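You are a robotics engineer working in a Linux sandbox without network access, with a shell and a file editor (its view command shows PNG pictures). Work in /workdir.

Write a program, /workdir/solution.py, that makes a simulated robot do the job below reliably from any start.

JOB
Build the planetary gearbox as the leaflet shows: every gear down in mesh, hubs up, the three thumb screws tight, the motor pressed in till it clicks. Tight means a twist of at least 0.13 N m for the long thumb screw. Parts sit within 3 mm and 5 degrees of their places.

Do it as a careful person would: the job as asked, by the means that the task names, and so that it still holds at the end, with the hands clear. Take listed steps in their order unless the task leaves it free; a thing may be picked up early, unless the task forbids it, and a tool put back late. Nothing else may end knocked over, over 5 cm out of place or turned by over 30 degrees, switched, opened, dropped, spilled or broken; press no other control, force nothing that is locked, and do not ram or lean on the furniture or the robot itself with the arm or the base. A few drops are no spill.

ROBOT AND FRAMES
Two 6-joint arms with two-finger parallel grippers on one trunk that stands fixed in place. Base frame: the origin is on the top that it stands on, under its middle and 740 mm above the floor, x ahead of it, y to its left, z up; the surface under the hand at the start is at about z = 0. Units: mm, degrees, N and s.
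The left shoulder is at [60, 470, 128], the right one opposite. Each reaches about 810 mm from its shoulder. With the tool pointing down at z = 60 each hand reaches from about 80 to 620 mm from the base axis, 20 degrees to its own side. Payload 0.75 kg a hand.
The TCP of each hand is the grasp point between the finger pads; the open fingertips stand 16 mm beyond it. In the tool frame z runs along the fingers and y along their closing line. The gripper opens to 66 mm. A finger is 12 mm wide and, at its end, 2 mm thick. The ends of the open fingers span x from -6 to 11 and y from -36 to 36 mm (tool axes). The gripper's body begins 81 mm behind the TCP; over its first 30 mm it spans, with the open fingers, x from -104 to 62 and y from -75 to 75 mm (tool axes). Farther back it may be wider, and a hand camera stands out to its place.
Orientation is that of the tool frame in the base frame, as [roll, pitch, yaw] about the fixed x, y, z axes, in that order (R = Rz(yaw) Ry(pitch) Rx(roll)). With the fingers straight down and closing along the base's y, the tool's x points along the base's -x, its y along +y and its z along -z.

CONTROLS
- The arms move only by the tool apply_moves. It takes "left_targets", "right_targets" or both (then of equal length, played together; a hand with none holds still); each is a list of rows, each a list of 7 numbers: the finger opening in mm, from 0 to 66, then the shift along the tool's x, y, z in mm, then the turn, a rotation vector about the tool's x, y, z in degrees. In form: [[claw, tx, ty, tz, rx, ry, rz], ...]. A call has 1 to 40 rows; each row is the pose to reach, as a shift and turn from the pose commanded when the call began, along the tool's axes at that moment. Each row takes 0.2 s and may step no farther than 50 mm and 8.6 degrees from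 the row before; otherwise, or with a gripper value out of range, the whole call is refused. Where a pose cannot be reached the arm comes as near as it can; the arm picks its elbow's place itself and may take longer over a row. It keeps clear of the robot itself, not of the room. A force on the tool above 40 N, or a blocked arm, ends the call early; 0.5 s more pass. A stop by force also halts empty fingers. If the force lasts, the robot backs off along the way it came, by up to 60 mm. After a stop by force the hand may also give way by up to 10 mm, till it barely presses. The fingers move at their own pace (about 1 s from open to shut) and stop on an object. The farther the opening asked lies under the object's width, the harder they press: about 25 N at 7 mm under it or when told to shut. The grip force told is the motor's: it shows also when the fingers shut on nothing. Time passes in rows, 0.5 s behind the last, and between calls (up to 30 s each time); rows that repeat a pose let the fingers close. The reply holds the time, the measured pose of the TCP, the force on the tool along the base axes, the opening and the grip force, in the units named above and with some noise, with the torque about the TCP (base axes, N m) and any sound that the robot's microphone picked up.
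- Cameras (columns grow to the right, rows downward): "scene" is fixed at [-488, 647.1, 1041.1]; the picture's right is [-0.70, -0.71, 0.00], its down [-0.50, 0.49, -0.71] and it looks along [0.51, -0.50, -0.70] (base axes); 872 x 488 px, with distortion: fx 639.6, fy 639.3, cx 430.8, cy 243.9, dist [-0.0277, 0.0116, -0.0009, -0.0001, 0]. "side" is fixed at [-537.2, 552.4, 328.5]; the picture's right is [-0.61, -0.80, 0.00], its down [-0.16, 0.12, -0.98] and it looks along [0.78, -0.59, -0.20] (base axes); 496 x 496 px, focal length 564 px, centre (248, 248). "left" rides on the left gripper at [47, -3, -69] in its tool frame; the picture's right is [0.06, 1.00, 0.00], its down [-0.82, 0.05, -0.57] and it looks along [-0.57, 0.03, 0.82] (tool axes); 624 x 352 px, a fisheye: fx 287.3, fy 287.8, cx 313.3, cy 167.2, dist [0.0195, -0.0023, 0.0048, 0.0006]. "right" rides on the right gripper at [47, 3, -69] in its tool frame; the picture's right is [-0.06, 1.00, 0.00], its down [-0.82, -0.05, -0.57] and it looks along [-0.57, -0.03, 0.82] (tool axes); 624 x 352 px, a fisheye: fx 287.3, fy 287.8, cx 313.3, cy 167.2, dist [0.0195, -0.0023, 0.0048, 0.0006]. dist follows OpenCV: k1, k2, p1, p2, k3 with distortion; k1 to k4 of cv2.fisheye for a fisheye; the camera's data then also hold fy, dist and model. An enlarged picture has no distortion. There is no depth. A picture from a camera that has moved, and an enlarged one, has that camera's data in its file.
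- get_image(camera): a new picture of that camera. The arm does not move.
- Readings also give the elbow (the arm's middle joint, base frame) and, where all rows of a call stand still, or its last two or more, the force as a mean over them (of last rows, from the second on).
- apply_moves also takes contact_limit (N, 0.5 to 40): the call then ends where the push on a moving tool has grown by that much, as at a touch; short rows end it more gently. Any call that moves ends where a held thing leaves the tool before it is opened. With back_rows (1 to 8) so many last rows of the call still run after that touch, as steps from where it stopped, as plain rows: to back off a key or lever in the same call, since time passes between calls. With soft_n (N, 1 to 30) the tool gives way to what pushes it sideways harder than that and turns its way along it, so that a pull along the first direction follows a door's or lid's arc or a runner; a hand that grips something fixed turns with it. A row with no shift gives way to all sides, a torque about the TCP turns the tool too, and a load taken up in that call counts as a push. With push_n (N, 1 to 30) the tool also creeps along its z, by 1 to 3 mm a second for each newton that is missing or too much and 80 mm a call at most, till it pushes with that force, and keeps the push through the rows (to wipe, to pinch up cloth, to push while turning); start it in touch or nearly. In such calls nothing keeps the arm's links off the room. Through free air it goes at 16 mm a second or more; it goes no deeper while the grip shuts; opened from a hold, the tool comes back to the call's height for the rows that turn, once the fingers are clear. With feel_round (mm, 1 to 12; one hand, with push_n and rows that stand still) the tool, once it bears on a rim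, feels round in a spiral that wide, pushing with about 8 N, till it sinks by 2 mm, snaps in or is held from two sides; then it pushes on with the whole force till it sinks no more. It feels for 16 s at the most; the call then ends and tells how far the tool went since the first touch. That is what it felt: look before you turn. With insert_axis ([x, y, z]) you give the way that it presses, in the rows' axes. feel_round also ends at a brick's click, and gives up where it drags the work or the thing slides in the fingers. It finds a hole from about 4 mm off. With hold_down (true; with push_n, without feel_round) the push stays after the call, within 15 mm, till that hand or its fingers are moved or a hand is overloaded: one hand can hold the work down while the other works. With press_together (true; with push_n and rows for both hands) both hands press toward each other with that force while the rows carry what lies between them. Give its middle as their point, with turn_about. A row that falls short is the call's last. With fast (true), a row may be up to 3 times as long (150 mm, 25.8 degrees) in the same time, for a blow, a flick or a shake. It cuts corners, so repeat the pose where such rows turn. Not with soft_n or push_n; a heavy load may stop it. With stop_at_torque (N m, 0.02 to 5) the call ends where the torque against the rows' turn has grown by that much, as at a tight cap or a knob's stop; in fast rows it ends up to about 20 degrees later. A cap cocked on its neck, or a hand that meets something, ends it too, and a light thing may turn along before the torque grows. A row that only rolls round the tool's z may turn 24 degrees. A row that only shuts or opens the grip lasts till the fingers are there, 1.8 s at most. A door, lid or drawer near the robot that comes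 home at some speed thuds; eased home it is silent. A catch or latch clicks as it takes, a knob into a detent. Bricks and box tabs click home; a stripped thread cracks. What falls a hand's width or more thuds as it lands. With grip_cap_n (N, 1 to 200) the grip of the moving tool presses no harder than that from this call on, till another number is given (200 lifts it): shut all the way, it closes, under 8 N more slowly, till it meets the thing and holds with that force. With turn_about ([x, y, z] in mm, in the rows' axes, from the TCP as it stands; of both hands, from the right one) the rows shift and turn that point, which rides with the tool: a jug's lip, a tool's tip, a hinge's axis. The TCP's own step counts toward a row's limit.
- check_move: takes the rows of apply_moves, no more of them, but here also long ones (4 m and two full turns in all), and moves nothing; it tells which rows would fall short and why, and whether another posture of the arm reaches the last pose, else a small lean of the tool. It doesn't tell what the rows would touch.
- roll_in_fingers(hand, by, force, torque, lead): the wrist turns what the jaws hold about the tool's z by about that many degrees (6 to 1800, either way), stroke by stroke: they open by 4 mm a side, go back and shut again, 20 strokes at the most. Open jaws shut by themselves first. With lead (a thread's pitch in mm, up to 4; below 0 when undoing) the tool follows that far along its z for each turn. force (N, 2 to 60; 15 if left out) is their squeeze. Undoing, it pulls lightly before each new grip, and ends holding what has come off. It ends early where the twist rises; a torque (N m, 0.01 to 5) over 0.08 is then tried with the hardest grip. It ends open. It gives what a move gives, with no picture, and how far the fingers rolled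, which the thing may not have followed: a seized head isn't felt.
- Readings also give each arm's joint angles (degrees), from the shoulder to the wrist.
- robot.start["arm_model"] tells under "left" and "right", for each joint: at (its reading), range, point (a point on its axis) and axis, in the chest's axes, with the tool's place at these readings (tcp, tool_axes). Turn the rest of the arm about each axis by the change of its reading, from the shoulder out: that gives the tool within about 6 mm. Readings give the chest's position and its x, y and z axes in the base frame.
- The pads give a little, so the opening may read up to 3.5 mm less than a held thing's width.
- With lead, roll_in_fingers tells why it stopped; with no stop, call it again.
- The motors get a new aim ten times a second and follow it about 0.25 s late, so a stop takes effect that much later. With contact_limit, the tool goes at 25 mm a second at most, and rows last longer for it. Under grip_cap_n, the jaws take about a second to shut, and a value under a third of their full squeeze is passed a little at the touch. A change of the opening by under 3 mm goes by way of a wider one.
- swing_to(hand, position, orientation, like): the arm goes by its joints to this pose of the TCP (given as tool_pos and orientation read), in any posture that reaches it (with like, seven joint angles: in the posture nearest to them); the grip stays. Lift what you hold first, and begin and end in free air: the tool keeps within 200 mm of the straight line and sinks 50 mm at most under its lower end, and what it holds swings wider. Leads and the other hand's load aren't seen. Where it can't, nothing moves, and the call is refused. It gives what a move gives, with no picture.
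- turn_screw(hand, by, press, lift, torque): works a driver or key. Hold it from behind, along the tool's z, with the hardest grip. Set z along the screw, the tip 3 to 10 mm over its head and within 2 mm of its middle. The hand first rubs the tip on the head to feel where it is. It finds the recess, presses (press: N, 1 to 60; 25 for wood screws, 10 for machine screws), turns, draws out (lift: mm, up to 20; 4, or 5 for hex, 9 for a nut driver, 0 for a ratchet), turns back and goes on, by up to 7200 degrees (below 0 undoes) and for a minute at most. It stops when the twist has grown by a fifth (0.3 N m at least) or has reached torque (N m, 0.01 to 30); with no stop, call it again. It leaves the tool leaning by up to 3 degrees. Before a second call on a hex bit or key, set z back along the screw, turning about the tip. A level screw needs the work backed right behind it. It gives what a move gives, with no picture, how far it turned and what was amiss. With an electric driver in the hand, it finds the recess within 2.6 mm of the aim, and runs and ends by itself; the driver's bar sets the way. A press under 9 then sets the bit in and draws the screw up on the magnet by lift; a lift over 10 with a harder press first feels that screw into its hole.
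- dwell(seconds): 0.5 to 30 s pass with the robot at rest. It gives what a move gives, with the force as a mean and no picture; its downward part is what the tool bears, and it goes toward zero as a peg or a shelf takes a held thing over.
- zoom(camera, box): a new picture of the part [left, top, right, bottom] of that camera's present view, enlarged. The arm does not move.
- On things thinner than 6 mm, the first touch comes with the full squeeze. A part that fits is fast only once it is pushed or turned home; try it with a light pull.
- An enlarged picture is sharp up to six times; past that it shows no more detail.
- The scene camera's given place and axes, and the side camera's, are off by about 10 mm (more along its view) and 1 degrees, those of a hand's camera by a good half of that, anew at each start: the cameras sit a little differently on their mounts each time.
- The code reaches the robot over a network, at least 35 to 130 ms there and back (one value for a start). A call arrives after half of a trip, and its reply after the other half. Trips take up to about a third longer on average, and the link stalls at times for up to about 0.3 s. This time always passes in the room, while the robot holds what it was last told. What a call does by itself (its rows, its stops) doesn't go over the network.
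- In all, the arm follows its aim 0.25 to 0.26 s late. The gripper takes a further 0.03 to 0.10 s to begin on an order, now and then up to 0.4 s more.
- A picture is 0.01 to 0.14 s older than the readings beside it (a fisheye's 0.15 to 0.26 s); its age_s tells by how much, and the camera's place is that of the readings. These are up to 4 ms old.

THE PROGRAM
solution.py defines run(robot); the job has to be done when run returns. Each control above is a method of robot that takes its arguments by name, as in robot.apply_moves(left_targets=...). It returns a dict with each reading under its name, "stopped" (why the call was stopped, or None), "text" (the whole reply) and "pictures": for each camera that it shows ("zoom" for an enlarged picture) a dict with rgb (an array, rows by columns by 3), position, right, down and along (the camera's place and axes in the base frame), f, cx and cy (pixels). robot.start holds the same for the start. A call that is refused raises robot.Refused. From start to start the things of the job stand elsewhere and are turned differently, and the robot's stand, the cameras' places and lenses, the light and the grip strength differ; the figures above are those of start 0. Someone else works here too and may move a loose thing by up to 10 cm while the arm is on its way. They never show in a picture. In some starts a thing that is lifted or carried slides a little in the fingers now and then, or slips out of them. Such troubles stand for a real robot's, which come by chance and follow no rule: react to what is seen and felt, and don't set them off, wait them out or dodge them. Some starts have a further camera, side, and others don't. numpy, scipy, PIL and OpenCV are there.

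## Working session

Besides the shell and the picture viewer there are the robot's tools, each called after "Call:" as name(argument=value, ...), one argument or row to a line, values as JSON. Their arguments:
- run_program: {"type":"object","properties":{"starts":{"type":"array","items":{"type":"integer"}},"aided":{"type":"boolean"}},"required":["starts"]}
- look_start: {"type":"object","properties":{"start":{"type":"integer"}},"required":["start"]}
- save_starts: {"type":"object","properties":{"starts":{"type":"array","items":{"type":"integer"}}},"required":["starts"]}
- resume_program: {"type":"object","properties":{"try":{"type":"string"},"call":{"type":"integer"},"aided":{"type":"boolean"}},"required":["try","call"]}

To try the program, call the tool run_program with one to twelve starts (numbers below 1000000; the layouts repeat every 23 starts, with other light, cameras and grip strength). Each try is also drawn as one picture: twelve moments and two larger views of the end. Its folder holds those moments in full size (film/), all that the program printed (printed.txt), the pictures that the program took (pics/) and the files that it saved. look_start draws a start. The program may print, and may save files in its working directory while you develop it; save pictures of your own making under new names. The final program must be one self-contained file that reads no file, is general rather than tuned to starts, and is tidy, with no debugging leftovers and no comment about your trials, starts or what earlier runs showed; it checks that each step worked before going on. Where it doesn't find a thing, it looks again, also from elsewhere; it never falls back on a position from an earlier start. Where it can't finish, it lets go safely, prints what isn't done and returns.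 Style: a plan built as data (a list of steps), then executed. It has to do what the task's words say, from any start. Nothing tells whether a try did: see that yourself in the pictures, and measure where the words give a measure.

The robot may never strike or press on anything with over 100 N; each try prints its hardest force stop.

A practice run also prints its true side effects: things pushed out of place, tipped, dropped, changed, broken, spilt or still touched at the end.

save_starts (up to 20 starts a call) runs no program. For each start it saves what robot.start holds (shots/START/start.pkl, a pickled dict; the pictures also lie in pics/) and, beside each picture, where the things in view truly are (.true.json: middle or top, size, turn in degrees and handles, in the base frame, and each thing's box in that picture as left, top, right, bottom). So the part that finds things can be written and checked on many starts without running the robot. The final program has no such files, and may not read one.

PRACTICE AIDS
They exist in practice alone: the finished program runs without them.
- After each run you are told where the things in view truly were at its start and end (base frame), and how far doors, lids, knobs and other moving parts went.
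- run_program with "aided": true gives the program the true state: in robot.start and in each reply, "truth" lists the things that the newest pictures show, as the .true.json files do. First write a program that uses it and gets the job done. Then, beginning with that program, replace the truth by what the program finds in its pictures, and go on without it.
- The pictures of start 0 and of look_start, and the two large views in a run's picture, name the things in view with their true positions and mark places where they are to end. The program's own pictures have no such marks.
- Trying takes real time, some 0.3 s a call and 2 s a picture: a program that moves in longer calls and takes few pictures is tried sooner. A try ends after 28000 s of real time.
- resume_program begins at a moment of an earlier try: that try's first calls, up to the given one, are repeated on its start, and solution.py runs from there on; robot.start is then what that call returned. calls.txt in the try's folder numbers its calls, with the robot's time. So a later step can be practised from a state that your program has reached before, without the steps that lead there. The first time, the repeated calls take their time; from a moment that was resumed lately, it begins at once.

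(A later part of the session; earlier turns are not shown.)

```bash
cd /workdir; cat src/50_arm.py src/60_cell.py
```

```text
# ---------------------------------------------------------------- an arm with its gripper and camera

class Trouble(Exception):
    """A step did not work."""


class Lost(Trouble):
    """The gearbox is not where it was."""


def read_pose(reply, side):
    return pose(Rotation.from_euler("xyz", reply[side + "_orientation"], degrees=True).as_matrix(), reply[side + "_tool_pos"])


def camera_pose(picture):
    axes = np.transpose([picture[key] for key in ("right", "down", "along")])
    return pose(Rotation.from_matrix(axes).as_matrix(), picture["position"])


def between(A, B, step=25.0, degrees=5.5):
    """The poses on the straight way from A to B, without A."""
    spin = turn_vector(B[:3, :3] @ A[:3, :3].T)
    n = max(1, math.ceil(max(norm(B[:3, 3] - A[:3, 3]) / step, math.degrees(norm(spin)) / degrees)))
    return [pose(turn(spin * k) @ A[:3, :3], A[:3, 3] + k * (B[:3, 3] - A[:3, 3])) for k in np.arange(1, n + 1) / n]


def raised(T, height):
    return pose(p=(0, 0, height)) @ T


def facing_of(T):
    return yaw_of(T @ DOWN)


def tips_at(x, y, z, yaw=0.0, lean=0.0):
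    """The tool's pose with the fingers down and their tips at that point; a lean turns the camera's view downward."""
    return flat(x, y, z, yaw) @ pose(turn([0, math.radians(lean), 0])) @ DOWN @ pose(p=-TIP)


class Arm:
    PLAY = adjoint(pose(p=WRIST)) @ spread(0.25, 0.13, 0.25) @ adjoint(pose(p=WRIST)).T
    LINK = 303.0
    ELBOW_ROOM = {"left": 220.0, "right": 130.0}    # a wall stands behind the right arm

    def __init__(self, robot, side, belief):
        self.robot, self.side, self.sign = robot, side, 1 if side == "left" else -1
        self.lens, self.chain = robot.start["pictures"][side], Chain(belief, robot.start, side)
        self.tool = Node(belief, self.chain, np.eye(4), self.PLAY)
        self.fingers = Node(belief, self.tool, np.eye(4), spread(0.1, 0.1, 0.1))
        self.command = self.reading = read_pose(robot.start, side)
        self.mount = inv(self.reading) @ camera_pose(self.lens)
        self.camera = Node(belief, self.tool, self.mount, spread(5, 0.6, 0.6))
        self.opening, self.held, self.facing, self.pinned, self.clicked = 66.0, None, 0.0, False, False
        self.bias, self.heading, self.pressing = np.zeros(6), np.zeros(6), 0.0
        self.read(robot.start)

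    def ask(self, control, **arguments):
        try:
            return getattr(self.robot, control)(**arguments)
        except self.robot.Refused as refusal:
            raise Trouble(f"the robot refused {control}: {refusal}") from None

    def read(self, reply):
        self.reply, self.width = reply, reply[self.side + "_width"]
        self.clicked |= any(sound in str(reply.get("heard")) for sound in ("snap", "click"))
        self.push = reply.get(self.side + "_mean force", reply[self.side + "_contact_force"])[2]
        self.track(read_pose(reply, self.side), np.radians(reply[self.side + "_joint angles"])[Chain.USED])

    def track(self, reading, joints):
        moved = untwist(inv(self.reading) @ reading)
        self.reading, self.chain.q = reading, self.chain.inverse(reading, joints)
        self.tool.fade(math.exp(-0.02 - norm(moved[:3]) / 80 - norm(moved[3:]) / 0.3), self.PLAY)

    def place(self):
        return self.tool.place()

    def joints_for(self, goal, near=None):
        return self.chain.readings_for(goal @ inv(self.tool.local), self.chain.q if near is None else near)

    def lead(self, q):
        """How far the motors' aim must lie ahead of the joints, against weight and friction."""
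        load = max(0.35, self.chain.levers(q)[1])
        weight, friction = np.array([0, -1.15 * load, -0.38, 0, 0, 0]), np.array([0.1, 0.85 * load, 0.23, 0.2, 0.15, 0.08])
        return np.radians(weight + friction * self.heading) + self.bias

    def rows(self, commands):
        steps = [untwist(inv(self.command) @ C) for C in commands]
        return {self.side + "_targets": [[self.opening, *v[:3].tolist(), *np.degrees(v[3:]).tolist()] for v in steps]}

    def send(self, commands, exact=True, **options):
        """Gives the motors these aims, in as few calls as can be."""
        commands = [C for A, B in zip([self.command, *commands], commands) for C in between(A, B, 48, 8.3)]
        for first in range(0, len(commands), 40):
            batch = commands[first:first + 40]
            self.read(self.ask("apply_moves", **self.rows(batch), **options))
            self.command = batch[-1]
            fault = self.reply["stopped"] or self.fell_short()
            if fault:
                self.halted()
                if exact or self.reply["stopped"]:
                    raise Trouble(f"the {self.side} arm did not get through: {fault}")
                return

    def fell_short(self):
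        return next((why for key, why in self.reply.items() if "out of reach" in key), None)

    def halted(self):
        """After a stop the arm holds itself where it is, and rows count from there."""
        self.command, self.heading, self.pressing, self.pinned = self.reading, np.zeros(6), 0.0, False
        self.bias = self.bias - self.lead(self.chain.q)

    def rise_to(self, height):
        for _ in range(4):
            if self.place()[2, 3] < height - 4:
                self.send([raised(self.command, height - self.place()[2, 3])], exact=False)

    def follow(self, goals, rest=0):
        """Takes the tool through these true poses."""
        if min(map(self.elbow_room, goals)) < min(0.0, self.elbow_room(self.place())):
            raise Trouble(f"the {self.side} elbow would come too near the wall")
        q, commands = self.chain.q, []
        for goal in goals:
            q, before = self.joints_for(goal, q), q
            self.heading = np.where(np.abs(q - before) > math.radians(0.02), np.sign(q - before), self.heading)
            commands.append(self.chain.forward(q + self.lead(q))[0])
        self.send(commands + commands[-1:] * rest)

    def move(self, goal, rest=0, step=25.0):
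        self.follow(between(self.place(), goal, step), rest)

    def swing(self, goal):
        """Goes there by the joints, which also tells anew what the motors aim at."""
        self.heading, self.bias = np.zeros(6), np.zeros(6)
        q = np.clip(self.joints_for(goal), *(self.chain.limits + (0.08, -0.08)).T)
        aim = self.chain.forward(q + self.lead(q))[0]
        angles = Rotation.from_matrix(aim[:3, :3]).as_euler("xyz", degrees=True)
        self.read(self.ask("swing_to", hand=self.side, position=aim[:3, 3].tolist(), orientation=angles.tolist(),
                           like=np.degrees(np.insert(q, 2, 0)).tolist()))
        self.command, self.pinned = aim, True
        if self.reply["stopped"]:
            self.halted()
            raise Trouble(f"the {self.side} arm did not get through: {self.reply['stopped']}")

    def miss(self, goal, point=TIP):
        """How far that point of the tool is from where the goal puts it."""
        return carry(self.place(), point) - carry(goal, point)

    def arrive(self, goal, point, rest):
        """Brings that point of the tool straight down onto its goal. A slight swivel about it keeps all joints
        sliding, so that their friction is the same each time and the miss can be learnt."""
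        spot = carry(goal, point)
        outward = (spot - self.chain.points[0]) * (1, 1, 0)
        start = pose(turn(outward / norm(outward) * math.radians(1.3)), spot + (0, 0, 12)) @ pose(p=-spot) @ goal
        self.follow([*between(self.place(), start), start, *between(start, goal, 4.5)], rest)
        miss = self.joints_for(goal) - self.chain.q
        self.bias = np.clip(self.bias + np.interp(norm(self.miss(goal)), (1.5, 4), (0.35, 0.9)) * miss, -0.04, 0.04)

    def settle(self, goal, tolerance, point=TIP, height=1.5, tries=12, rest=2):
        """Arrives again and again till the miss is small, asking a little less each time."""
        for attempt in range(tries):
            self.arrive(goal, point, rest)
            miss = self.miss(goal, point) / (1 + 0.12 * attempt)
            if norm(miss[:2]) < tolerance and abs(miss[2]) < height:
                return

    def sink(self, depth, step=3.0, rest=3):
        """Goes on straight down from where the tool is, with the motors' aim as far ahead as it is now."""
        q, start = self.chain.q, self.place()
        ahead = self.chain.inverse(self.command, q) - q
        commands = [self.chain.forward(self.joints_for(goal) + ahead)[0] for goal in between(start, raised(start, -depth), step)]
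        self.send(commands + commands[-1:] * rest)

    def relax(self):
        """Takes the friction's share out of the motors' aim, so that the hand does not creep on."""
        self.heading = np.zeros(6)
        self.send([self.chain.forward(self.chain.q + self.lead(self.chain.q))[0]])

    def grip(self, opening, rest=1, **options):
        self.opening = float(np.clip(opening, 0, 66))
        self.send([self.command] * (1 + rest), exact=False, **options)

    def holds(self):
        return self.width > self.opening + 2.5

    def roll(self):
        """How far the last joint has turned the hand clockwise from its middle."""
        return -self.sign * math.degrees(self.chain.q[5])

    def roll_to(self, degrees, opening, press=0.0, step=23.0, **options):
        """Sets the fingers and turns the last joint to that angle, pressing down meanwhile. Tells if a torque ended it."""
        by = min(degrees, 160) - self.roll()
        count, shift = max(1, math.ceil(abs(by) / step)), press - self.pressing
        rows = [[opening, 0, 0, 0, 0, 0, 0]] * 2 + [[opening, 0, 0, shift, 0, 0, by * k / count] for k in range(count + 1)]
        self.read(self.ask("apply_moves", **{self.side + "_targets": rows}, **options))
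        self.command, self.opening, self.pressing = self.command @ flat(z=shift, yaw=by), opening, press
        stopped = self.reply["stopped"] or self.fell_short()
        if stopped:
            self.halted()
            if "torque" not in stopped:
                raise Trouble(f"the {self.side} hand did not get round: {stopped}")
        return bool(stopped)

    def press(self, force):
        """Pushes along the fingers with that force for a moment."""
        self.read(self.ask("apply_moves", **self.rows([self.command] * 16), push_n=force))
        self.halted()

    def strain(self, T):
        """How awkward a pose is: by the turn of the hand, the stretch of the arm and the room behind the elbow."""
        wrist = carry(T, WRIST) - self.chain.points[1]
        roll = wrap(math.degrees(math.atan2(wrist[1], wrist[0])) - facing_of(T))
        excess = np.array([2.5 * (norm(wrist) - 530), 3 * (150 - norm(wrist[:2])), 6 * (abs(roll) - 150),
                           6 * (25 - self.elbow_room(T))])
        return wrap(facing_of(T) + 10 * self.sign) ** 2 + (excess.clip(0) ** 2).sum()

    def elbow_room(self, T):
        """How much farther the elbow may swing outward at that pose of the tool."""
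        wrist = carry(T, WRIST) - self.chain.points[1]
        rise = math.atan2(wrist[2], norm(wrist[:2])) + math.acos(min(1.0, norm(wrist) / (2 * self.LINK)))
        return self.ELBOW_ROOM[self.side] - self.sign * self.LINK * math.cos(rise) * wrist[1] / norm(wrist[:2])

    def reaches(self, goals):
        """Whether the arm can go through these poses without meeting its limits or the robot."""
        q, commands = self.chain.q, []
        for goal in goals:
            q = self.joints_for(goal, q)
            leeway = np.ptp(self.chain.limits, axis=1) / 2 - np.abs(q - self.chain.limits.mean(1))
            if leeway.min() < 0.1 or self.elbow_room(goal) < 3:
                return False
            commands.append(self.chain.forward(q)[0])
        return not any("fall short" in key for key in self.ask("check_move", **self.rows(commands)))

    def picture(self, points, margin=1.1):
        """An enlarged picture that holds these points of the base frame."""
        seen = carry(inv(self.camera.place()), points)
        seen = seen[:, :2] / np.maximum(seen[:, 2:], 10)
        (u, v), half = (seen.max(0) + seen.min(0)) / 2, np.clip(margin * np.ptp(seen, axis=0).max() / 2, 0.19, 0.8)
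        u, v = np.clip(u, half - 1.3, 1.3 - half), np.clip(v, -0.55, 0.55)
        lens = np.array([[self.lens["f"], 0, self.lens["cx"]], [0, self.lens["fy"], self.lens["cy"]], [0, 0, 1]])
        left, middle, right = cv2.fisheye.distortPoints(np.array([[[u - half, v], [u, v], [u + half, v]]]), lens,
                                                        np.array(self.lens["dist"], float))[0]
        rows, columns = self.lens["rgb"].shape[:2]
        y = float(np.clip((left[1] + 2 * middle[1] + right[1]) / 4, 11, rows - 11))
        box = [max(0.0, float(left[0])), y - 10, min(float(columns), float(right[0])), y + 10]
        picture = self.ask("zoom", camera=self.side, box=box)["pictures"]["zoom"]
        self.track(camera_pose(picture) @ inv(self.mount), self.chain.q)
        return View(picture)

# ---------------------------------------------------------------- seeing and getting about

VANTAGES = ((170, 150), (190, 310), (70, 335), (70, 190), (150, 360), (30, 260), (110, 100), (270, 230), (270, 60))
GAUGING = ((0, 0, 134, 0, 0), (0, 30, 114, -70, 0), (10, -40, 104, 35, 12), (0, 110, 154, -50, -10))


def hull(part):
    """Points of the base frame that enclose the part."""
    ring = [polar(part.kind.radius, a) for a in range(0, 360, 30)]
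    return carry(part.place(), [[x, y, z] for x, y in ring for z in (0, part.kind.height)])


def keep_off(way, point, centre, distance):
    """Bends the way so that this point of the tool comes no nearer to an upright axis than it need."""
    rays = [(carry(T, point) - centre) * (1, 1, 0) for T in way]
    least = min(distance, norm(rays[0]), norm(rays[-1]))
    return [pose(p=ray * max(0.0, least / norm(ray) - 1)) @ T for T, ray in zip(way, rays)]


class Cell:
    """The two arms and all that they know of the table."""

    def __init__(self, robot):
        self.belief = Belief()
        self.arms = {side: Arm(robot, side, self.belief) for side in ("left", "right")}
        self.stand = Part(self.belief, STAND, None, flat(180), spread(0.3, 0.05, 0))
        self.loose, self.built, self.holders, self.homes, self.active = [], [self.stand], [], {}, None

    # seeing

    def blur(self, frame, node, shape):
        """The errors of a fit that its edges do not show: those of the lens and of the model."""
        middle = shape.points.mean(0)
        eye = inv(self.belief.between(frame, node)[0])[:3, 3] - middle
        angle = math.degrees(0.08 / norm(shape.points - middle, axis=1).mean())
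        noise = spread(0.05 + 0.0003 * norm(eye), angle, angle)
        noise[:3, :3] += 0.003 ** 2 * np.outer(eye, eye)
        return adjoint(pose(p=middle)) @ noise @ adjoint(pose(p=middle)).T

    def screens(self, arm, place, without=None):
        """What may hide a thing at that place from the arm's camera."""
        back = inv(arm.camera.place())
        near = [p for p in self.built + self.loose if norm(p.place()[:2, 3] - place[:2, 3]) < 130]
        things = [(p.kind.shape, back @ p.place(), 0.6) for p in near + [arm.held] if p and p is not without]
        things += [(holder_shape(*p.kind.holder), back @ p.place(), 0.6) for p in near if p in self.loose and p.kind.holder]
        return [(finger_shape(round(arm.width)), back @ arm.place(), 1.5), *things]

    def observe(self, arm, view, part, least=0.33):
        """Fits the part to the picture and learns from it, if it is there. A surprise is put down to the part's moving."""
        shape, others = part.kind.shape, self.screens(arm, part.place(), part)
        T, noise = self.belief.between(arm.camera, part)[0], self.blur(arm.camera, part, shape)
        doubt = self.belief.doubt(arm.camera, part) + noise
        fit = view.locate(shape, T, doubt, others)
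        if not fit.beats(least):
            return False
        change = untwist(inv(T) @ fit.T)
        if change @ np.linalg.solve(doubt, change) > 4.5 ** 2:
            part.loosen(np.diag(change ** 2))
            if part in self.built:
                self.stand.loosen(spread((norm(change[:2]), norm(change[:2]), 0), 0, math.degrees(change[5])))
            fit = view.fit(shape, T, doubt + np.diag(change ** 2), others, fit.T)
        self.belief.learn(arm.camera, part, fit, noise)
        return True

    def look(self, arm, part, margin=1.25, least=0.33):
        return self.observe(arm, arm.picture(hull(part), margin), part, least)

    def look_at_work(self, arm):
        """Sees the gearbox anew, and what the hand holds over it."""
        covers = [p for p in self.built if p.kind in (BLUE, GREEN, LID)]
        marks = [p for p in self.built if p.kind in (STAND, RING) or p in covers[-1:]]
        for part in marks[1:]:
            part.loosen(spread(0.07, 0.1, 2 if part.kind in (BLUE, GREEN) else 0.15))
        top = marks[-1].place()[2, 3] + marks[-1].kind.height
        frame = carry(self.stand.place(), [[*polar(60, a), z] for a in range(0, 360, 30) for z in (top - 25, top)])
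        for shift, turned_by, margin in ((0.2, 0.15, 1.0), (4, 3, 1.1), (14, 8, 1.5), (35, 12, 2.5)):
            self.stand.loosen(spread((shift, shift, 0), 0, turned_by))
            view = arm.picture(frame, margin)
            if any([self.observe(arm, view, part, 0.33 if shift < 5 else 0.4) for part in marks[::-1]]):
                return shift < 5 or self.look_at_work(arm)
        raise Lost("the gearbox is not to be seen")

    def spot(self, arm, view, kind):
        """Adds the parts of that kind which the picture shows and which are not yet known."""
        camera = arm.camera.place()
        taken = [(p.kind.shape, inv(camera) @ p.place()) for p in self.built + self.loose]
        for score, x, y, yaw in view.spot(camera, kind.outline, kind.rests + kind.level, self.missing(kind) + 2, taken):
            if self.missing(kind) < 1 or score < (0.18 if kind.shape.colour else 0.3):
                break
            if any(norm(p.place()[:2, 3] - (x, y)) < 14 for p in self.loose):
                continue
            place = flat(x, y, kind.rests, yaw)
            ray = carry(inv(place), camera[:3, 3]) - (0, 0, kind.level)
            doubt = spread(2, 0.7, 120)
            doubt[:3, :3] += 5 ** 2 * np.outer(ray, ray) / ray[2] ** 2
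            others = self.screens(arm, place)
            if kind.holder:
                others.append((holder_shape(*kind.holder), inv(camera) @ place, 2))
            fit = view.locate(kind.shape, inv(camera) @ place, doubt, others)
            if fit.beats(0.25) and view.painted_share(kind.shape, fit.T, others) > 0.4:
                self.loose.append(Part(self.belief, kind, arm.camera, fit.T, doubt * np.r_[np.ones(5), 0.002]))
                self.loose[-1].hang_on(None)
                if not self.look(arm, self.loose[-1], 1.5, 0.4):
                    self.loose.pop()

    def missing(self, kind):
        held = [arm.held for arm in self.arms.values() if arm.held]
        return kind.count - sum(p.kind is kind for p in self.built + self.loose + held)

    def overlook(self, x, y):
        """A wide picture from high over that place."""
        arm = self.arm_at(y)
        arm.opening = 66.0
        self.travel(arm, min((tips_at(x, y, 195, yaw * arm.sign, 20) for yaw in (0, -40, -80)), key=arm.strain), rest=4)
        return arm, arm.picture(carry(arm.camera.place(), [[-0.62, -0.62, 1], [0.62, 0.62, 1]] * np.array(100)), 1.0)

    def scan(self, x, y):
        arm, view = self.overlook(x, y)
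        for kind in LOOSE:
            if self.missing(kind) > 0:
                self.spot(arm, view, kind)

    def find(self, kind):
        """The loose part of that kind that is nearest to the stand; looks round if any is not known."""
        near = self.homes.get(kind, self.stand.place())[:2, 3]
        best = np.clip(near - (40, 0), (70, -330), (270, 330))
        places = [(x, sign * y) for x, y in VANTAGES for sign in (1, -1)] + [tuple(best)] * int(norm(best) > 150)
        for x, y in sorted(places, key=lambda place: (place[1] * near[1] < 0, norm(place - best))):
            if self.missing(kind) < 1:
                break
            self.scan(x, y)
        parts = [p for p in self.loose if p.kind is kind]
        if not parts:
            raise Trouble(f"no {kind.name} is to be seen")
        return min(parts, key=lambda p: norm(p.place()[:2, 3] - self.stand.place()[:2, 3]))

    # getting about

    def arm_at(self, y):
        """The arm on that side, with the other one out of its way."""
        arm = self.arms["left" if y > 0 else "right"]
        if self.active not in (None, arm):
            self.park(self.active)
        self.active = arm
        return arm

    def park(self, arm):
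        self.travel(arm, tips_at(200, 320 * arm.sign, 205))

    def clear_height(self, arm, T):
        """The height of the TCP at which the hand, at that pose, passes over everything with what it holds."""
        discs = [(carry(T, TIP), arm.opening / 2 + 22), (carry(T, [55, 0, -55]), 40), (carry(T, [0, 0, -65]), 115)]
        if arm.held:
            discs.append((carry(T @ arm.held.local, [0, 0, -arm.held.kind.below]), arm.held.kind.radius))
        things = [(p.place()[:3, 3] + (0, 0, p.kind.height), min(p.kind.radius, 60)) for p in self.built + self.loose]
        things += [*self.holders, (np.array([0, 0, 56.0]), 1000)]
        return T[2, 3] + 16 + max(top[2] - low[2] for low, size in discs for top, radius in things
                                  if norm(top[:2] - low[:2]) < size + radius + 15)

    def travel(self, arm, goal, rest=0):
        """Goes up, across and down to the goal, round the trunk and over all that is known."""
        if not arm.pinned:
            arm.rise_to(max(arm.place()[2, 3] + 8, self.clear_height(arm, arm.place())))
            arm.swing(raised(arm.place(), 4))
        start = arm.place()
        way = [start, *between(start, goal, 18)]
        way = keep_off(keep_off(way, WRIST, arm.chain.points[1], 195), (0, 0, 0), (0, 0, 0), 145)
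        run = np.cumsum([0] + [norm(B[:2, 3] - A[:2, 3]) for A, B in zip(way, way[1:])])
        if run[-1] < 12:
            return arm.follow(way[1:], rest)
        needs = np.array([self.clear_height(arm, T) for T in way])
        needs[[0, -1]] = np.maximum(needs[[0, -1]], (start[2, 3], goal[2, 3]))
        rising = np.maximum.accumulate(needs)
        heights = np.minimum(rising, np.maximum.accumulate(needs[::-1])[::-1])
        heights = (heights[None] - 0.9 * np.abs(run[None] - run[:, None])).max(1)
        way = [raised(T, z - T[2, 3]) for T, z in zip(way, heights)]
        arm.follow([*between(start, way[0], 15), *way, *between(way[-1], goal, 15)], rest)

    # getting to know the robot and the table

    def gauge_camera(self, arm):
        """Finds how the camera sits on the hand, from where it sees the fingers."""
        good = 0
        for opening in (46, 62, 30, 54, 38):
            arm.grip(opening, rest=3)
            shape = finger_shape(opening)
            view = arm.picture(carry(arm.place(), [[3, side * (opening / 2 + 16), 5] for side in (-1, 1)]), 1.2)
            T, noise = self.belief.between(arm.camera, arm.fingers)[0], self.blur(arm.camera, arm.fingers, shape)
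            fit = view.locate(shape, T, self.belief.doubt(arm.camera, arm.fingers) + noise)
            if fit.score > 0.5:
                self.belief.learn(arm.camera, arm.fingers, fit, noise)
                good += 1
            if good == 2:
                return
        raise Trouble(f"the {arm.side} camera does not show the fingers")

    def find_work(self):
        """Finds the gearbox, or its bare stand, from high above."""
        mark = [p for p in self.built if p.kind in (STAND, RING, LID)][-1]
        kind, z, yaw = mark.kind, mark.place()[2, 3], yaw_of(mark.place())
        for place in ((150, 40), (150, -40), (230, 60), (230, -60)):
            arm, view = self.overlook(*place)
            camera = arm.camera.place()
            for _, x, y, _ in view.spot(camera, kind.outline, z + kind.level, 2):
                fit = view.locate(kind.shape, inv(camera) @ flat(x, y, z, yaw), spread((5, 5, 8), 3, 120), self.screens(arm, camera)[:1])
                if fit.score > 0.35:
                    found = upright(camera @ fit.T) @ self.belief.between(mark, self.stand)[0]
                    self.stand.local = flat(*found[:2, 3], 0, yaw_of(found))
                    return self.stand.loosen(spread((25, 25, 0), 0, 5))
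        raise Lost("the stand is not to be seen")

    def gauge_arm(self, arm):
        """Finds how far the joints stand off their readings, from views of the stand in different postures."""
        (x, y), misses = self.stand.place()[:2, 3], 0
        for dx, dy, z, yaw, lean in GAUGING:
            self.travel(arm, tips_at(x + dx, y + arm.sign * dy, z, arm.sign * yaw, lean), rest=4)
            if not self.look(arm, self.stand, 0.9):
                self.stand.loosen(spread((3, 3, 0), 0, 2))
                misses += 1
        if misses > 1:
            raise Lost("the stand is not to be seen")

    def survey(self, _):
        """Gauges the cameras and the arms, and finds the stand and the parts."""
        for arm in self.arms.values():
            arm.swing(tips_at(200, 320 * arm.sign, 205))
            self.gauge_camera(arm)
        self.find_work()
        for sign in (self.active.sign, -self.active.sign):
            self.gauge_arm(self.arm_at(sign))
            for x, y in VANTAGES[:4]:
                self.scan(x, sign * y)
        for kind in LOOSE:
            self.homes[kind] = next((p for p in self.loose if p.kind is kind), self.stand).place()
            self.find(kind)
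```

```bash
cd /workdir; cat src/70_build.py src/80_plan.py
```

```text
# ---------------------------------------------------------------- picking up and putting in

@dataclass
class Seat:
    """Where a part belongs, in the frame of the part that it sits on."""
    kind: Kind
    on: Kind
    at: tuple
    gates: tuple        # how high over its seat the part is when it meets each thing that guides it
    yaw: float = 0.0
    mesh: int = 0       # how far a gear must be turned for each degree that its carrier stands turned
    slack: float = 1.5  # how high over its seat it may be let go


AIMS = ((0, 0, 0), (0, 0, 0), (0.7, 0, 5), (-0.35, 0.6, -5), (-0.35, -0.6, 10), (0, 0, -10))
TIGHT = 0.13        # N m
RUN_DOWN = -4.1     # a thumb screw's height over its seat once its collar bears on the lid
HOME = 1.3          # the most that the motor seems to stand over its seat once it has clicked


class Builder(Cell):
    """Moves parts from the table into the gearbox."""

    # seats

    def last(self, kind):
        return next(p for p in reversed(self.built) if p.kind is kind)

    def part_in(self, seat):
        spot = carry(self.last(seat.on).place(), seat.at)
        return min((p for p in self.built if p.kind is seat.kind), key=lambda p: norm(p.place()[:3, 3] - spot))

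    def poses_in(self, seat):
        """The poses that the part may have in its seat, in the frame of the part under it."""
        carrier = yaw_of(self.belief.between(self.stand, self.last(seat.on))[0])
        yaw = seat.yaw + wrap(seat.mesh * carrier, 30)
        return [flat(*seat.at, yaw + a) for a in np.arange(0, 359, seat.kind.shape.period or 15)]

    def offset(self, part, seat):
        """How the part stands off its seat: the shift, and the tilt."""
        T = self.belief.between(self.last(seat.on), part)[0]
        return T[:3, 3] - seat.at, tilt_of(T)

    def gap(self, part, seat):
        return self.offset(part, seat)[0][2]

    # picking up

    @staticmethod
    def grips(kind):
        """The tool's poses, in the part's frame, at which it can be held."""
        away, z = kind.grip
        angles = range(kind.grip_start, 360, kind.grip_step)
        if away:
            return [tips_at(*polar(away, a), z, a + side) for a in angles for side in (-90, 90)]
        return [tips_at(0, 0, z, a, kind.lean) for a in angles]

    def crowding(self, part, T):
        """How far the open fingers, at that pose, would reach into the other loose parts."""
        tips = carry(T, [TIP + (0, side * (part.kind.width / 2 + 10), 0) for side in (-1, 1)])
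        others = [p for p in self.loose if p is not part and p.place()[2, 3] + p.kind.height > tips[0, 2] - 2]
        return sum(max(0.0, p.kind.radius + 8 - norm(tip[:2] - p.place()[:2, 3])) for p in others for tip in tips)

    def choose_grip(self, arm, part, seat):
        """The least awkward grip, and the way that the hand then faces over the seat."""
        base, options = raised(self.last(seat.on).place(), seat.gates[0] + 15), []
        for grip in self.grips(part.kind):
            take = upright(part.place()) @ grip
            put = min((base @ T @ grip for T in self.poses_in(seat)), key=arm.strain)
            cost = arm.strain(raised(take, 60)) + 2 * arm.strain(put) + (12 * self.crowding(part, take)) ** 2
            options.append((cost, grip, take, put))
        for _, grip, take, put in sorted(options, key=lambda option: option[0])[:12]:
            if arm.reaches([raised(take, 60), take]) and arm.reaches([put, raised(put, -seat.gates[0] - 15)]):
                return grip, facing_of(put)
        raise Trouble(f"the {part.kind.name} is out of reach")

    def resight(self, arm, part):
        """Sees a loose part anew. One that is gone from its place is forgotten."""
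        for doubt in (spread((1, 1, 0.3), 0.3, 1.5), spread((7, 7, 1), 0.5, 20)):
            part.loosen(doubt)
            if self.look(arm, part):
                return
        self.loose.remove(part)
        raise Trouble(f"the {part.kind.name} is no longer where it was")

    def pick(self, part, seat):
        kind, arm = part.kind, self.arm_at(part.place()[1, 3])
        self.homes[kind] = upright(part.place())
        grip, arm.facing = self.choose_grip(arm, part, seat)
        over = kind.height - kind.grip[1]
        arm.opening = min(66.0, kind.width + 14)
        self.travel(arm, raised(upright(part.place()) @ grip, over + 22), rest=4)
        self.resight(arm, part)
        arm.settle(raised(upright(part.place()) @ grip, over + 2), 1.2, rest=4)
        self.resight(arm, part)
        self.homes[kind] = upright(part.place())
        goal = raised(self.homes[kind] @ grip, 0.4)
        arm.settle(goal, 0.8, height=0.6, tries=6)
        if norm(arm.miss(goal)) > 2.5:
            raise Trouble(f"the fingers did not get round the {kind.name}")
        arm.grip(kind.width - 12, grip_cap_n=200)
        self.loose.remove(part)
        if kind.holder:
            self.holders.append((carry(part.place(), (0, 0, kind.holder[1])), kind.holder[0]))
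        arm.held, arm.clicked = part, False
        part.hang_on(arm.tool)
        part.loosen(spread((0.7, 0.7, 0.3), 1, 2), about=inv(part.local)[:3] @ np.r_[TIP, 1])
        draw = kind.holder[1] + kind.below if kind.holder else 0
        arm.move(raised(arm.place(), draw + 12), rest=4, step=8)
        self.inspect(arm)
        return arm

    def inspect(self, arm):
        """Sees how the part sits in the fingers."""
        part = arm.held
        if arm.holds():
            for doubt in (spread(0.3, 0.7, 0.5), spread(2.5, 5, 6), spread(4, 10, 10)):
                part.loosen(doubt, about=inv(part.local)[:3] @ np.r_[TIP, 1])
                if self.look(arm, part, 1.1):
                    return
        raise Trouble(f"the {part.kind.name} is not to be seen in the fingers")

    # putting in

    def goal_in(self, arm, seat, aim=(0, 0, 0)):
        """The tool's pose at which the held part sits in its seat, or is shifted and turned a little from there."""
        base, aside = self.last(seat.on).place(), flat(*aim[:2], 0, aim[2] if seat.mesh else 0)
        return min((base @ T @ aside @ inv(arm.held.local) for T in self.poses_in(seat)),
                   key=lambda T: abs(wrap(facing_of(T) - arm.facing)))

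    def lower(self, arm, seat):
        """Lowers the held part past one guide after the other; tells whether it got past them."""
        free = arm.push
        for depth in [gate - 7 for gate in seat.gates if gate > 12] + [-2.5]:
            for _ in range(4):
                arm.sink(self.gap(arm.held, seat) - depth)
                if self.gap(arm.held, seat) < depth + (3 if depth > 0 else 1.5) or arm.push > free + 3.5:
                    break
            if depth > 0 and self.gap(arm.held, seat) > depth + 4:
                return False
        return True

    def insert(self, arm, seat):
        part = arm.held
        for aim in AIMS:
            self.travel(arm, raised(self.goal_in(arm, seat), seat.gates[0] + 9), rest=4)
            self.inspect(arm)
            self.look_at_work(arm)
            arm.settle(raised(self.goal_in(arm, seat, aim), seat.gates[0] + 3), 0.45, part.local[:3, 3])
            if self.lower(arm, seat):
                self.inspect(arm)
                self.look_at_work(arm)
                if self.gap(part, seat) < seat.slack:
                    return
        raise Trouble(f"the {seat.kind.name} does not go in")

    def let_go(self, arm, parent):
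        part, arm.held = arm.held, None
        part.hang_on(parent)
        (self.built if parent else self.loose).append(part)
        part.loosen(spread(0.7, 1, 3 if part.kind.shape.period < 100 else 1.5))
        arm.grip(part.kind.width + 6)
        arm.move(raised(arm.place(), part.kind.height - part.kind.grip[1] + 14), rest=4, step=6)
        return part

    def sits(self, arm, part, seat):
        """Looks whether the part sits in its seat. If not, it counts as loose again, or as not yet found."""
        seen = False
        for doubt in (spread(0.1, 0.1, 0.1), spread(2.5, 4, 10), spread(5, 8, 30)):
            part.loosen(doubt)
            seen = seen or self.look(arm, part, 1.1 if part.kind.radius > 28 else 1.25)
            if seen:
                break
        shift, tilt = self.offset(part, seat)
        if seen and shift[2] < seat.slack and norm(shift[:2]) < 2.5 and tilt < 4:
            return True
        self.built.remove(part)
        if seen:
            part.hang_on(None)
            self.loose.append(part)
        return False

    def fit_part(self, seat):
        arm = self.pick(self.find(seat.kind), seat)
        self.insert(arm, seat)
        part = self.let_go(arm, self.last(seat.on))
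        seated = self.sits(arm, part, seat)
        self.look_at_work(arm)
        if not seated:
            raise Trouble(f"the {seat.kind.name} does not sit in its place")

    # the thumb screws

    def over_screw(self, arm, screw, depth, facing=None):
        """The tool's pose with its axis on the screw's and the fingertips that far down its head."""
        facing = facing_of(arm.place()) if facing is None else facing
        return tips_at(*carry(screw.place(), (0, 0, SCREW.height - depth)), facing) @ pose(p=(TIP[0] - 0.3, 0, 0))

    def see_screw(self, arm, screw):
        for doubt in (spread((0.4, 0.4, 0.7), 0.2, 20), spread(2.5, 0.5, 20)):
            screw.loosen(doubt)
            if self.look(arm, screw):
                return
        raise Trouble("the thumb screw is not to be seen")

    def straddle(self, arm, screw):
        """Brings the open fingers round the screw's head, as deep as the lid's frame allows."""
        self.see_screw(arm, screw)
        room = self.belief.between(self.last(LID), screw)[0][2, 3] + SCREW.height - LID.height
        x, y, z = carry(inv(arm.place()) @ screw.place(), (0, 0, SCREW.height))
        if not (-1.2 < x < 2.2 and abs(y) < 1.4 and 4 < TIP[2] - z < room + 1.5):
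            arm.settle(self.over_screw(arm, screw, min(7.0, room)), 0.6, height=0.8, tries=8)
            arm.relax()

    def tighten(self, seat):
        """Runs the screw down with a light grip, then turns it with the hardest grip till the twist is reached."""
        screw = self.part_in(seat)
        arm = self.arm_at(screw.place()[1, 3])
        wide = arm.opening = SCREW.width + 5.5
        self.travel(arm, self.over_screw(arm, screw, -15, -30 * arm.sign), rest=4)
        self.look_at_work(arm)
        try:
            for _ in range(10):
                arm.roll_to(-160, wide)
                self.straddle(arm, screw)
                if self.gap(screw, seat) < RUN_DOWN:
                    break
                if arm.roll_to(160, 0, press=1.5, grip_cap_n=12, stop_at_torque=0.08) and self.gap(screw, seat) < RUN_DOWN + 1.3:
                    break
            for _ in range(4):
                arm.roll_to(min(0.0, arm.roll()), wide)
                self.straddle(arm, screw)
                reached = arm.roll_to(arm.roll() + 110, 0, step=5, grip_cap_n=200, stop_at_torque=TIGHT + 0.02)
                arm.roll_to(arm.roll() + 40, 0, step=4)
                self.see_screw(arm, screw)
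                if reached and self.gap(screw, seat) < RUN_DOWN + 0.4:
                    return
            raise Trouble("the thumb screw does not get tight")
        finally:
            arm.grip(wide)
            arm.rise_to(arm.place()[2, 3] + 25)
            arm.roll_to(0, wide)

    # the motor

    def press_home(self, seat):
        """Unless the motor has clicked home already, presses on it with the fingertips till it does."""
        motor, arm = self.part_in(seat), self.active

        def above(height):
            return tips_at(*carry(motor.place(), (0, 0, MOTOR.height + height)), arm.facing)

        for force in (15, 25, 30):
            if arm.clicked and self.gap(motor, seat) < HOME:
                return
            arm.opening = 20.0
            self.travel(arm, above(20), rest=4)
            arm.settle(above(2), 1.0)
            arm.press(force)
            self.travel(arm, above(20), rest=4)
            self.look_at_work(arm)
            motor.loosen(spread((0.5, 0.5, 3), 1.5, 1))
            self.look(arm, motor)
        if self.gap(motor, seat) > HOME:
            raise Trouble("the motor does not click home")

    # troubles

    def put_back(self, arm):
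        """Sets the held part down where it was taken from."""
        part, kind = arm.held, arm.held.kind
        goal = min((self.homes[kind] @ flat(yaw=a) @ inv(part.local) for a in np.arange(0, 359, kind.shape.period or 15)),
                   key=arm.strain)
        draw = kind.holder[1] + kind.below if kind.holder else 0
        self.travel(arm, raised(goal, draw + 12), rest=4)
        arm.settle(raised(goal, draw + 4), 0.8, part.local[:3, 3])
        free = arm.push
        for _ in range(4):
            arm.sink(arm.miss(goal)[2] + 2)
            if arm.push > free + 3.5 or arm.miss(goal)[2] < -1:
                break
        self.let_go(arm, None)

    def recover(self, seat):
        """Empties the hands after a trouble. Tells whether the part has slipped out of them into its seat."""
        for arm in self.arms.values():
            if arm.held and arm.holds():
                self.put_back(arm)
            elif arm.held:
                base = self.last(seat.on)
                over_seat = norm(self.offset(arm.held, seat)[0][:2]) < 25
                part = self.let_go(arm, base)
                self.homes[part.kind] = flat(*part.place()[:2, 3], self.homes[part.kind][2, 3])
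                if not over_seat:
                    self.built.remove(part)
                    continue
                part.local = min(self.poses_in(seat), key=lambda T: abs(wrap(yaw_of(T) - yaw_of(part.local))))
                return self.sits(arm, part, seat)
        return False

    def carry_out(self, act, seat, tries=7):
        trouble = None
        for _ in range(tries):
            try:
                if trouble and self.recover(seat):
                    return None
                if isinstance(trouble, Lost):
                    self.find_work()
                return act(self, seat)
            except Trouble as latest:
                trouble = latest
        raise trouble

    def withdraw(self):
        """Leaves the hands empty and clear of the work."""
        for arm in 3 * [self.active] if self.active else ():
            with contextlib.suppress(Trouble):
                if arm.held and arm.holds():
                    self.put_back(arm)
                return self.park(arm)

# ---------------------------------------------------------------- the plan

SCREW_SEATS = [Seat(SCREW, LID, (*leg, -51), (85.6, 54, 29), slack=3) for leg in LEGS]
MOTOR_SEAT = Seat(MOTOR, LID, (0, 0, 34.6), (14, 10.4), slack=9)

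PLAN = [
    ("finding the stand and the parts", Builder.survey, None),
    ("the bearing into the stand", Builder.fit_part, Seat(BEARING, STAND, (0, 0, 36.7), (3.4,), slack=2.2)),
    ("the blue carrier into the bearing", Builder.fit_part, Seat(BLUE, STAND, (0, 0, 18.6), (26.3,), 60)),
    ("the lower ring gear onto the stand", Builder.fit_part, Seat(RING, STAND, (0, 0, 32.2), (3.2,))),
    *[(f"planet gear {n} onto the blue carrier", Builder.fit_part, Seat(PLANET, BLUE, (*pin, 32.8), (15.2,), 15, -3))
      for n, pin in enumerate(PINS, 1)],
    ("the green carrier between the planets", Builder.fit_part, Seat(GREEN, BLUE, (0, 0, 32.8), (8.8,), 0, 3)),
    ("the upper ring gear onto the lower", Builder.fit_part, Seat(RING, STAND, (0, 0, 57.1), (3.2,))),
    *[(f"planet gear {n} onto the green carrier", Builder.fit_part, Seat(PLANET, GREEN, (*pin, 24.8), (15.2,), 15, -3))
      for n, pin in enumerate(PINS, 4)],
    ("the sun gear between the planets", Builder.fit_part, Seat(SUN, GREEN, (0, 0, 24.8), (8.8,), 0, 3)),
    ("the lid onto the ring gears", Builder.fit_part, Seat(LID, STAND, (0, 0, 81.9), (4,))),
    *[(f"thumb screw {n} through the lid", Builder.fit_part, seat) for n, seat in enumerate(SCREW_SEATS, 1)],
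    *[(f"thumb screw {n} tight", Builder.tighten, seat) for n, seat in enumerate(SCREW_SEATS, 1)],
    ("the motor into the lid", Builder.fit_part, MOTOR_SEAT),
    ("the motor pressed home", Builder.press_home, MOTOR_SEAT),
]


def run(robot):
    builder, steps = Builder(robot), list(PLAN)
    try:
        while steps:
            builder.carry_out(*steps[0][1:])
            del steps[0]
        print("The gearbox is built.")
    except (Trouble, ArithmeticError, ValueError, cv2.error) as trouble:
        print(f"Stopped: {trouble}.")
        print("Not done:", "; ".join(title for title, _, _ in steps))
    builder.withdraw()
```

```bash
cd /workdir; cat dev/tail.py dev/x_steps.py dev/build.py dev/sub.py; cat /tmp/x_res.py 2>/dev/null; ls runs | tail -30; du -sh runs; df -h /workdir | tail -1
```

```text
# ================================================================ development harness
import os, pickle, sys, time, traceback
np.set_printoptions(precision=2, suppress=True, linewidth=200)
DEV = dict(call=0, t=0.0, log=None, overlay=False, n=0, truth=None)


def log(*a):
    if DEV["log"] is None:
        DEV["log"] = open("log.txt", "w")
    print(f"[{DEV['call']} {DEV['t']:.0f}s]", *a, file=DEV["log"], flush=True)


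class Recorder:
    def __init__(self, robot, first=0):
        self.robot, self.start, self.Refused = robot, robot.start, robot.Refused
        self.file = open("calls.pkl", "wb")
        DEV["call"] = first
        pickle.dump(("start", first, dict(robot.start)), self.file)

    def __getattr__(self, name):
        def call(**k):
            try:
                reply = getattr(self.robot, name)(**k)
            except self.Refused as e:
                log("REFUSED", name, e)
                pickle.dump((name, k, str(e)), self.file); self.file.flush()
                raise
            DEV["call"] += 1
            DEV["t"] = reply.get("t", DEV["t"])
            slim = dict(reply)
            slim["pictures"] = {c: {**p, "rgb": cv2.imencode(".png", p["rgb"], [cv2.IMWRITE_PNG_COMPRESSION, 1])[1]} for c, p in reply.get("pictures", {}).items()}
            pickle.dump((name, k, slim), self.file); self.file.flush()
            note(name, k, reply)
            return reply
        return call


def note(name, k, reply):
    odd = {key: v for key, v in reply.items() if not key.startswith(("left_", "right_", "chest")) and key not in ("text", "t", "pictures", "truth") and v and "allow a turn" not in key}
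    if odd and name not in ("zoom",):
        log("   *", name, str(odd)[:500])


class Dumper(pickle.Pickler):
    def persistent_id(self, obj):
        if type(obj).__name__ in ("Recorder", "Replay"):
            return "robot"
        if isinstance(obj, (type, Kind)) or callable(obj):
            for name, value in globals().items():
                if value is obj and (isinstance(obj, Kind) or getattr(obj, "__module__", None) == Kind.__module__):
                    return name


def load_state(path, robot):
    class Loader(pickle.Unpickler):
        def persistent_load(self, name):
            return robot if name == "robot" else globals()[name]
    return Loader(open(path, "rb")).load()


def save_state(cell, index):
    with open(f"state_{index:02d}_{DEV['call']}.pkl", "wb") as f:
        Dumper(f).dump((cell, index, DEV["call"]))


def ypr(T):
    return f"{T[:3, 3]} yaw {yaw_of(T):.1f} tilt {np.degrees(turn_vector(flat(yaw=-yaw_of(T))[:3, :3] @ T[:3, :3]))[:2]}"


def overlay(v, shape, T, others, sc=1.0, gam=.7):
    im = cv2.resize((255 * (v.rgb / v.rgb.max()) ** gam).astype('uint8')[..., ::-1], None, fx=sc, fy=sc, interpolation=cv2.INTER_CUBIC)
    _, P, t = v.samples(shape, T, others)
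    if len(P) > 1:
        px, n, _ = v.normals(T, P, t); off, w = v.candidates(px, n, 3); g = (w * np.exp(-.5 * off ** 2)).max(1)
        for p, gg in zip((px + .5) * sc - .5, g):
            cv2.circle(im, (int(p[0] * 8), int(p[1] * 8)), 8, (0, 255, 0) if gg > .35 else (255, 0, 255), -1, cv2.LINE_AA, 3)
    return im


_locate = View.locate
def locate(self, shape, T, covariance, others=()):
    t0 = time.process_time()
    fit = _locate(self, shape, T, covariance, others)
    name = next((k.name for k in (STAND, *LOOSE) if k.shape is shape), "fingers")
    d = untwist(inv(T) @ fit.T)
    log(f"      fit {name}: {fit.score:.2f} n{fit.count} paint {self.painted_share(shape, fit.T, others):.1f} d {d[:3]} {np.degrees(d[3:])} "
        f"chi {math.sqrt(d @ np.linalg.solve(covariance, d)):.1f} f{self.f:.0f} {time.process_time() - t0:.1f}s")
    if DEV["overlay"] is True or DEV["overlay"] and DEV["overlay"][0] <= DEV["call"] <= DEV["overlay"][1]:
        os.makedirs("ov", exist_ok=True); DEV["n"] += 1
        cv2.imwrite(f"ov/{DEV['call']:04d}_{DEV['n']:03d}_{name.split()[0]}.jpg", overlay(self, shape, fit.T, others))
    return fit
View.locate = locate


def traced(cls, name, after=None):
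    plain = getattr(cls, name)
    def call(self, *a, **k):
        try:
            out = plain(self, *a, **k)
        except Trouble as e:
            if DEV.get("trouble") is not e:
                log("  TROUBLE in", name, ":", e)
            DEV["trouble"] = e
            raise
        if after:
            log(" ", name, after(self, out, *a, **k))
        return out
    setattr(cls, name, call)


def force(arm):
    return np.array(arm.reply.get(arm.side + "_mean force", arm.reply[arm.side + "_contact_force"]))

traced(Arm, "arrive", lambda arm, out, goal, *a, **k: f"  miss {arm.miss(goal)} turn {np.degrees(turn_vector(arm.place()[:3, :3] @ goal[:3, :3].T))} F {force(arm)}")
traced(Arm, "sink", lambda arm, out, depth, *a, **k: f"{depth:.1f} tips {carry(arm.place(), TIP)} F {force(arm)}")
traced(Arm, "grip", lambda arm, out, *a, **k: f"{a} width {arm.width} force {arm.reply[arm.side + '_grip_force']} tips {carry(arm.place(), TIP)} F {force(arm)}")
traced(Arm, "roll_to", lambda arm, out, *a, **k: f"{a} {out} q6 {math.degrees(arm.chain.q[5]):.1f} axis {carry(arm.place(), (0, 0, 16))} F {force(arm)} T {arm.reply[arm.side + '_torque'][2]} w {arm.width} g {arm.reply[arm.side + '_grip_force']}")
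traced(Arm, "press", lambda arm, out, *a, **k: f"{a} tips {carry(arm.place(), TIP)} F {force(arm)}")
traced(Builder, "see_screw", lambda b, out, arm, screw: f"head in tool {carry(inv(arm.place()) @ screw.place(), (0, 0, 107))} in lid {b.belief.between(b.last(LID), screw)[0][:3, 3]}")
for _name in ("pick", "insert", "tighten", "press_home", "fit_part", "look_at_work", "find", "find_work", "put_back", "survey", "scan"):
    traced(Builder, _name)
traced(Builder, "recover", lambda b, out, seat: out)
traced(Builder, "sits", lambda b, out, *a: out)
traced(Cell, "travel", lambda cell, out, arm, goal, *a, **k: f"{arm.side} to {carry(goal, TIP)} yaw {yaw_of(goal @ DOWN):.0f} miss {arm.miss(goal)}")
traced(Cell, "survey", lambda cell, out, _: "".join(f"\n      {p.kind.name} {ypr(p.place())}" for p in cell.built + cell.loose))
traced(Cell, "gauge_camera", lambda cell, out, arm: f"{untwist(inv(arm.mount) @ arm.camera.local) * [1, 1, 1, 57.3, 57.3, 57.3]}")
traced(Cell, "gauge_arm", lambda cell, out, arm: f"{np.degrees(arm.chain.errors)} cam {untwist(inv(arm.mount) @ arm.camera.local) * [1, 1, 1, 57.3, 57.3, 57.3]} stand {ypr(cell.stand.place())}")


VIEWS = []
_picture = Arm.picture
def picture(self, *a, **k):
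    view = _picture(self, *a, **k)
    view.record = dict(call=DEV["call"], side=self.side, camera=self.camera.place(), tool=self.place(), width=self.width, fits=[],
                       held=self.held.kind.name if self.held else None)
    VIEWS.append(view.record)
    return view
Arm.picture = picture

_observe = Cell.observe
def observe(self, arm, view, part, *a, **k):
    seen = _observe(self, arm, view, part, *a, **k)
    names = {id(kind.shape): kind.name for kind in (STAND, *LOOSE)}
    view.record["fits"].append(dict(kind=part.kind.name, slot=part.slots.start, seen=seen, held=part is arm.held, built=part in self.built,
                                    T=inv(arm.camera.place()) @ part.place(), camera=arm.camera.place(), stand=self.stand.place() if self.stand else None,
                                    others=[(names.get(id(o[0]), "other"), *o[1:]) for o in self.screens(arm, part.place(), part)]))
    return seen
Cell.observe = observe


def finish():
    pickle.dump(VIEWS, open("views.pkl", "wb"))

_offset = Builder.offset
def offset(self, part, seat):
    out = _offset(self, part, seat)
    text = f"{part.kind.name} {out[0]} tilt {out[1]:.1f} turn {wrap(yaw_of(self.belief.between(self.last(seat.on), part)[0]) - yaw_of(self.poses_in(seat)[0]), seat.kind.shape.period or 1):.1f}"
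    if DEV.get("offset") != text:
        log("  offset", text)
    DEV["offset"] = text
    return out
Builder.offset = offset
traced(Builder, "inspect", lambda b, out, arm: f"width {arm.width} tips in part {carry(inv(arm.held.local), TIP)} {ypr(DOWN @ arm.held.local)}")
traced(Builder, "resight", lambda b, out, arm, part: ypr(part.place()))
plain_run, plain_carry_out, plain_init = run, Builder.carry_out, Builder.__init__
FULL = list(PLAN)
def carry_out(cell, act, seat):
    index = next(i for i, step in enumerate(FULL) if step[1] is act and step[2] is seat)
    save_state(cell, index)
    log("=====", index, FULL[index][0], "real", round(time.time() - DEV["t0"]))
    try:
        return plain_carry_out(cell, act, seat)
    except Exception:
        log(traceback.format_exc())
        raise
Builder.carry_out = carry_out


def run(robot):
    DEV["t0"] = time.time()
    resume, first = globals().get("RESUME"), 0
    robot = Recorder(robot, int(resume.split("_")[-1][:-4]) if resume else 0)
    if resume:
        cell, first, _ = load_state(resume, robot)
        first = globals().get("FIRST", first)
        cell.__dict__.update(globals().get("PATCH", {}))
        Builder.__init__ = lambda self, robot: self.__dict__.update(cell.__dict__)
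    PLAN[:] = [step for i, step in enumerate(FULL) if first <= i < globals().get("LAST", 99) and i not in globals().get("SKIP", ())]
    try:
        plain_run(robot)
    finally:
        finish()
    log("END real", round(time.time() - DEV["t0"]))
    print("cpu", round(time.process_time()))
"""build.py [final | dev [extra.py ...]]: writes solution.py"""
import sys,glob
text='\n'.join(open(f).read() for f in sorted(glob.glob('/workdir/src/*.py')))
if sys.argv[1]!='final':
    text+=open('/workdir/dev/tail.py').read()+''.join('\n'+open(f).read() for f in sys.argv[2:])
import os
out=os.environ.get('OUT','/workdir/solution.py')
compile(text,out,'exec'); open(out,'w').write(text); print(out,len(text.splitlines()),'lines')
def sub(p,*pairs):
    p='/workdir/'+p; s=open(p).read()
    for a,b in pairs:
        assert s.count(a)==1,(p,a,s.count(a)); s=s.replace(a,b)
    open(p,'w').write(s)
RESUME="/workdir/runs/019_start1/state_16_501.pkl"; PATCH={"homes":{}}; SKIP=(16,18)
011_start0
011_start1
011_start4
011_start7
012_start0
012_start1
012_start7
013_start1
014_start1
014_start2
015_start1
016_start1
017_start1
018_start1
019_start1
020_start1
021_start1
022_start1
023_start10
023_start11
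023_start12
023_start13
023_start14
023_start15
023_start16
023_start17
023_start18
023_start19
023_start8
023_start9
4.7G	runs
/dev/vda        252G  6.5G   75G   8% /
```

```bash
cd /workdir; cat dev/eng.py dev/show.py dev/lg.sh; ls dev
```

```text
import pickle,glob,sys,time,json,os,types
for f in sorted(glob.glob('/workdir/src/[0-5]*.py')): exec(open(f).read())
np.set_printoptions(precision=2,suppress=True,linewidth=200)
campose=camera_pose
KINDS={k.name:k for k in (STAND,*LOOSE)}
def overlay(v,items,sc=1.5,gam=.7):
    im=cv2.resize((255*(v.rgb/v.rgb.max())**gam).astype('uint8')[...,::-1],None,fx=sc,fy=sc,interpolation=cv2.INTER_CUBIC)
    for shape,T,others in items:
        _,P,t=v.samples(shape,T,others)
        if len(P)<2: continue
        px,n,_=v.normals(T,P,t); off,w=v.candidates(px,n,3); g=(w*np.exp(-.5*off**2)).max(1)
        for p,gg in zip((px+.5)*sc-.5,g): cv2.circle(im,(int(p[0]*8),int(p[1]*8)),8,(0,255,0) if gg>.35 else (255,0,255),-1,cv2.LINE_AA,3)
    return im
def sheet(ims,name,cols=3):
    h=max(i.shape[0] for i in ims); w=max(i.shape[1] for i in ims)
    ims=[cv2.copyMakeBorder(i,0,h-i.shape[0],0,w-i.shape[1],cv2.BORDER_CONSTANT) for i in ims]
    while len(ims)%cols: ims.append(np.zeros_like(ims[0]))
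    cv2.imwrite(name,np.vstack([np.hstack(ims[i:i+cols]) for i in range(0,len(ims),cols)]))
def calls(run):
    """call number -> (name, arguments, reply)"""
    f=open(run+'/calls.pkl','rb'); _,n,start=pickle.load(f); out={n:('start',{},start)}
    while True:
        try: c=pickle.load(f)
        except (EOFError,pickle.UnpicklingError): return out
        if not isinstance(c[2],str): n+=1; out[n]=c
def pic(c):
    p=dict(next(iter(c[2]['pictures'].values()))); p['rgb']=cv2.imdecode(p['rgb'],1); return p
"""show.py RUN call [call ...]: the pictures of these calls with the models as they were believed after the fits."""
exec(open('/workdir/dev/eng.py').read())
run='runs/'+sys.argv[1]; C=calls(run); V={v['call']:v for v in pickle.load(open(run+'/views.pkl','rb'))}; ims=[]
for n in map(int,sys.argv[2:]):
    v=V[abs(n)]; items=[]
    for f in v['fits'] if n>0 else []:
        others=[(finger_shape(round(v['width'])),*f['others'][0][1:])]+[(KINDS[o[0]].shape,*o[1:]) for o in f['others'][1:] if o[0] in KINDS]
        items.append((KINDS[f['kind']].shape,f['T'],others))
    im=overlay(View(pic(C[abs(n)])),items,sc=float(os.environ.get('SC',1))); cv2.putText(im,str(n),(5,20),0,.6,(0,255,255),2); ims.append(im)
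sheet(ims,'view/m1.png',min(3,len(ims)))
#!/bin/bash
# lg.sh RUN from to [extra grep -v]
grep -v "fit ring\|fit stand\|check_move${4:+\\|$4}" /workdir/runs/$1/log.txt | awk -v a=$2 -v b=$3 '{n=substr($1,2)+0; if (n>=a && n<=b) print}' | cut -c1-${W:-170}
a.py
an1.py
an2.py
an3.py
an4.py
an5.py
base0.py
base1.py
build.py
bundle.py
cal1.pkl
cal1.py
cal2.py
dims.json
eng.py
finger.py
lg.sh
metro.py
metro2.py
mock.py
models.py
mont.py
mounts.pkl
replay.py
show.py
spots.py
stats.py
sub.py
tail.py
tight.py
x_move.py
x_steps.py
x_survey.py
```

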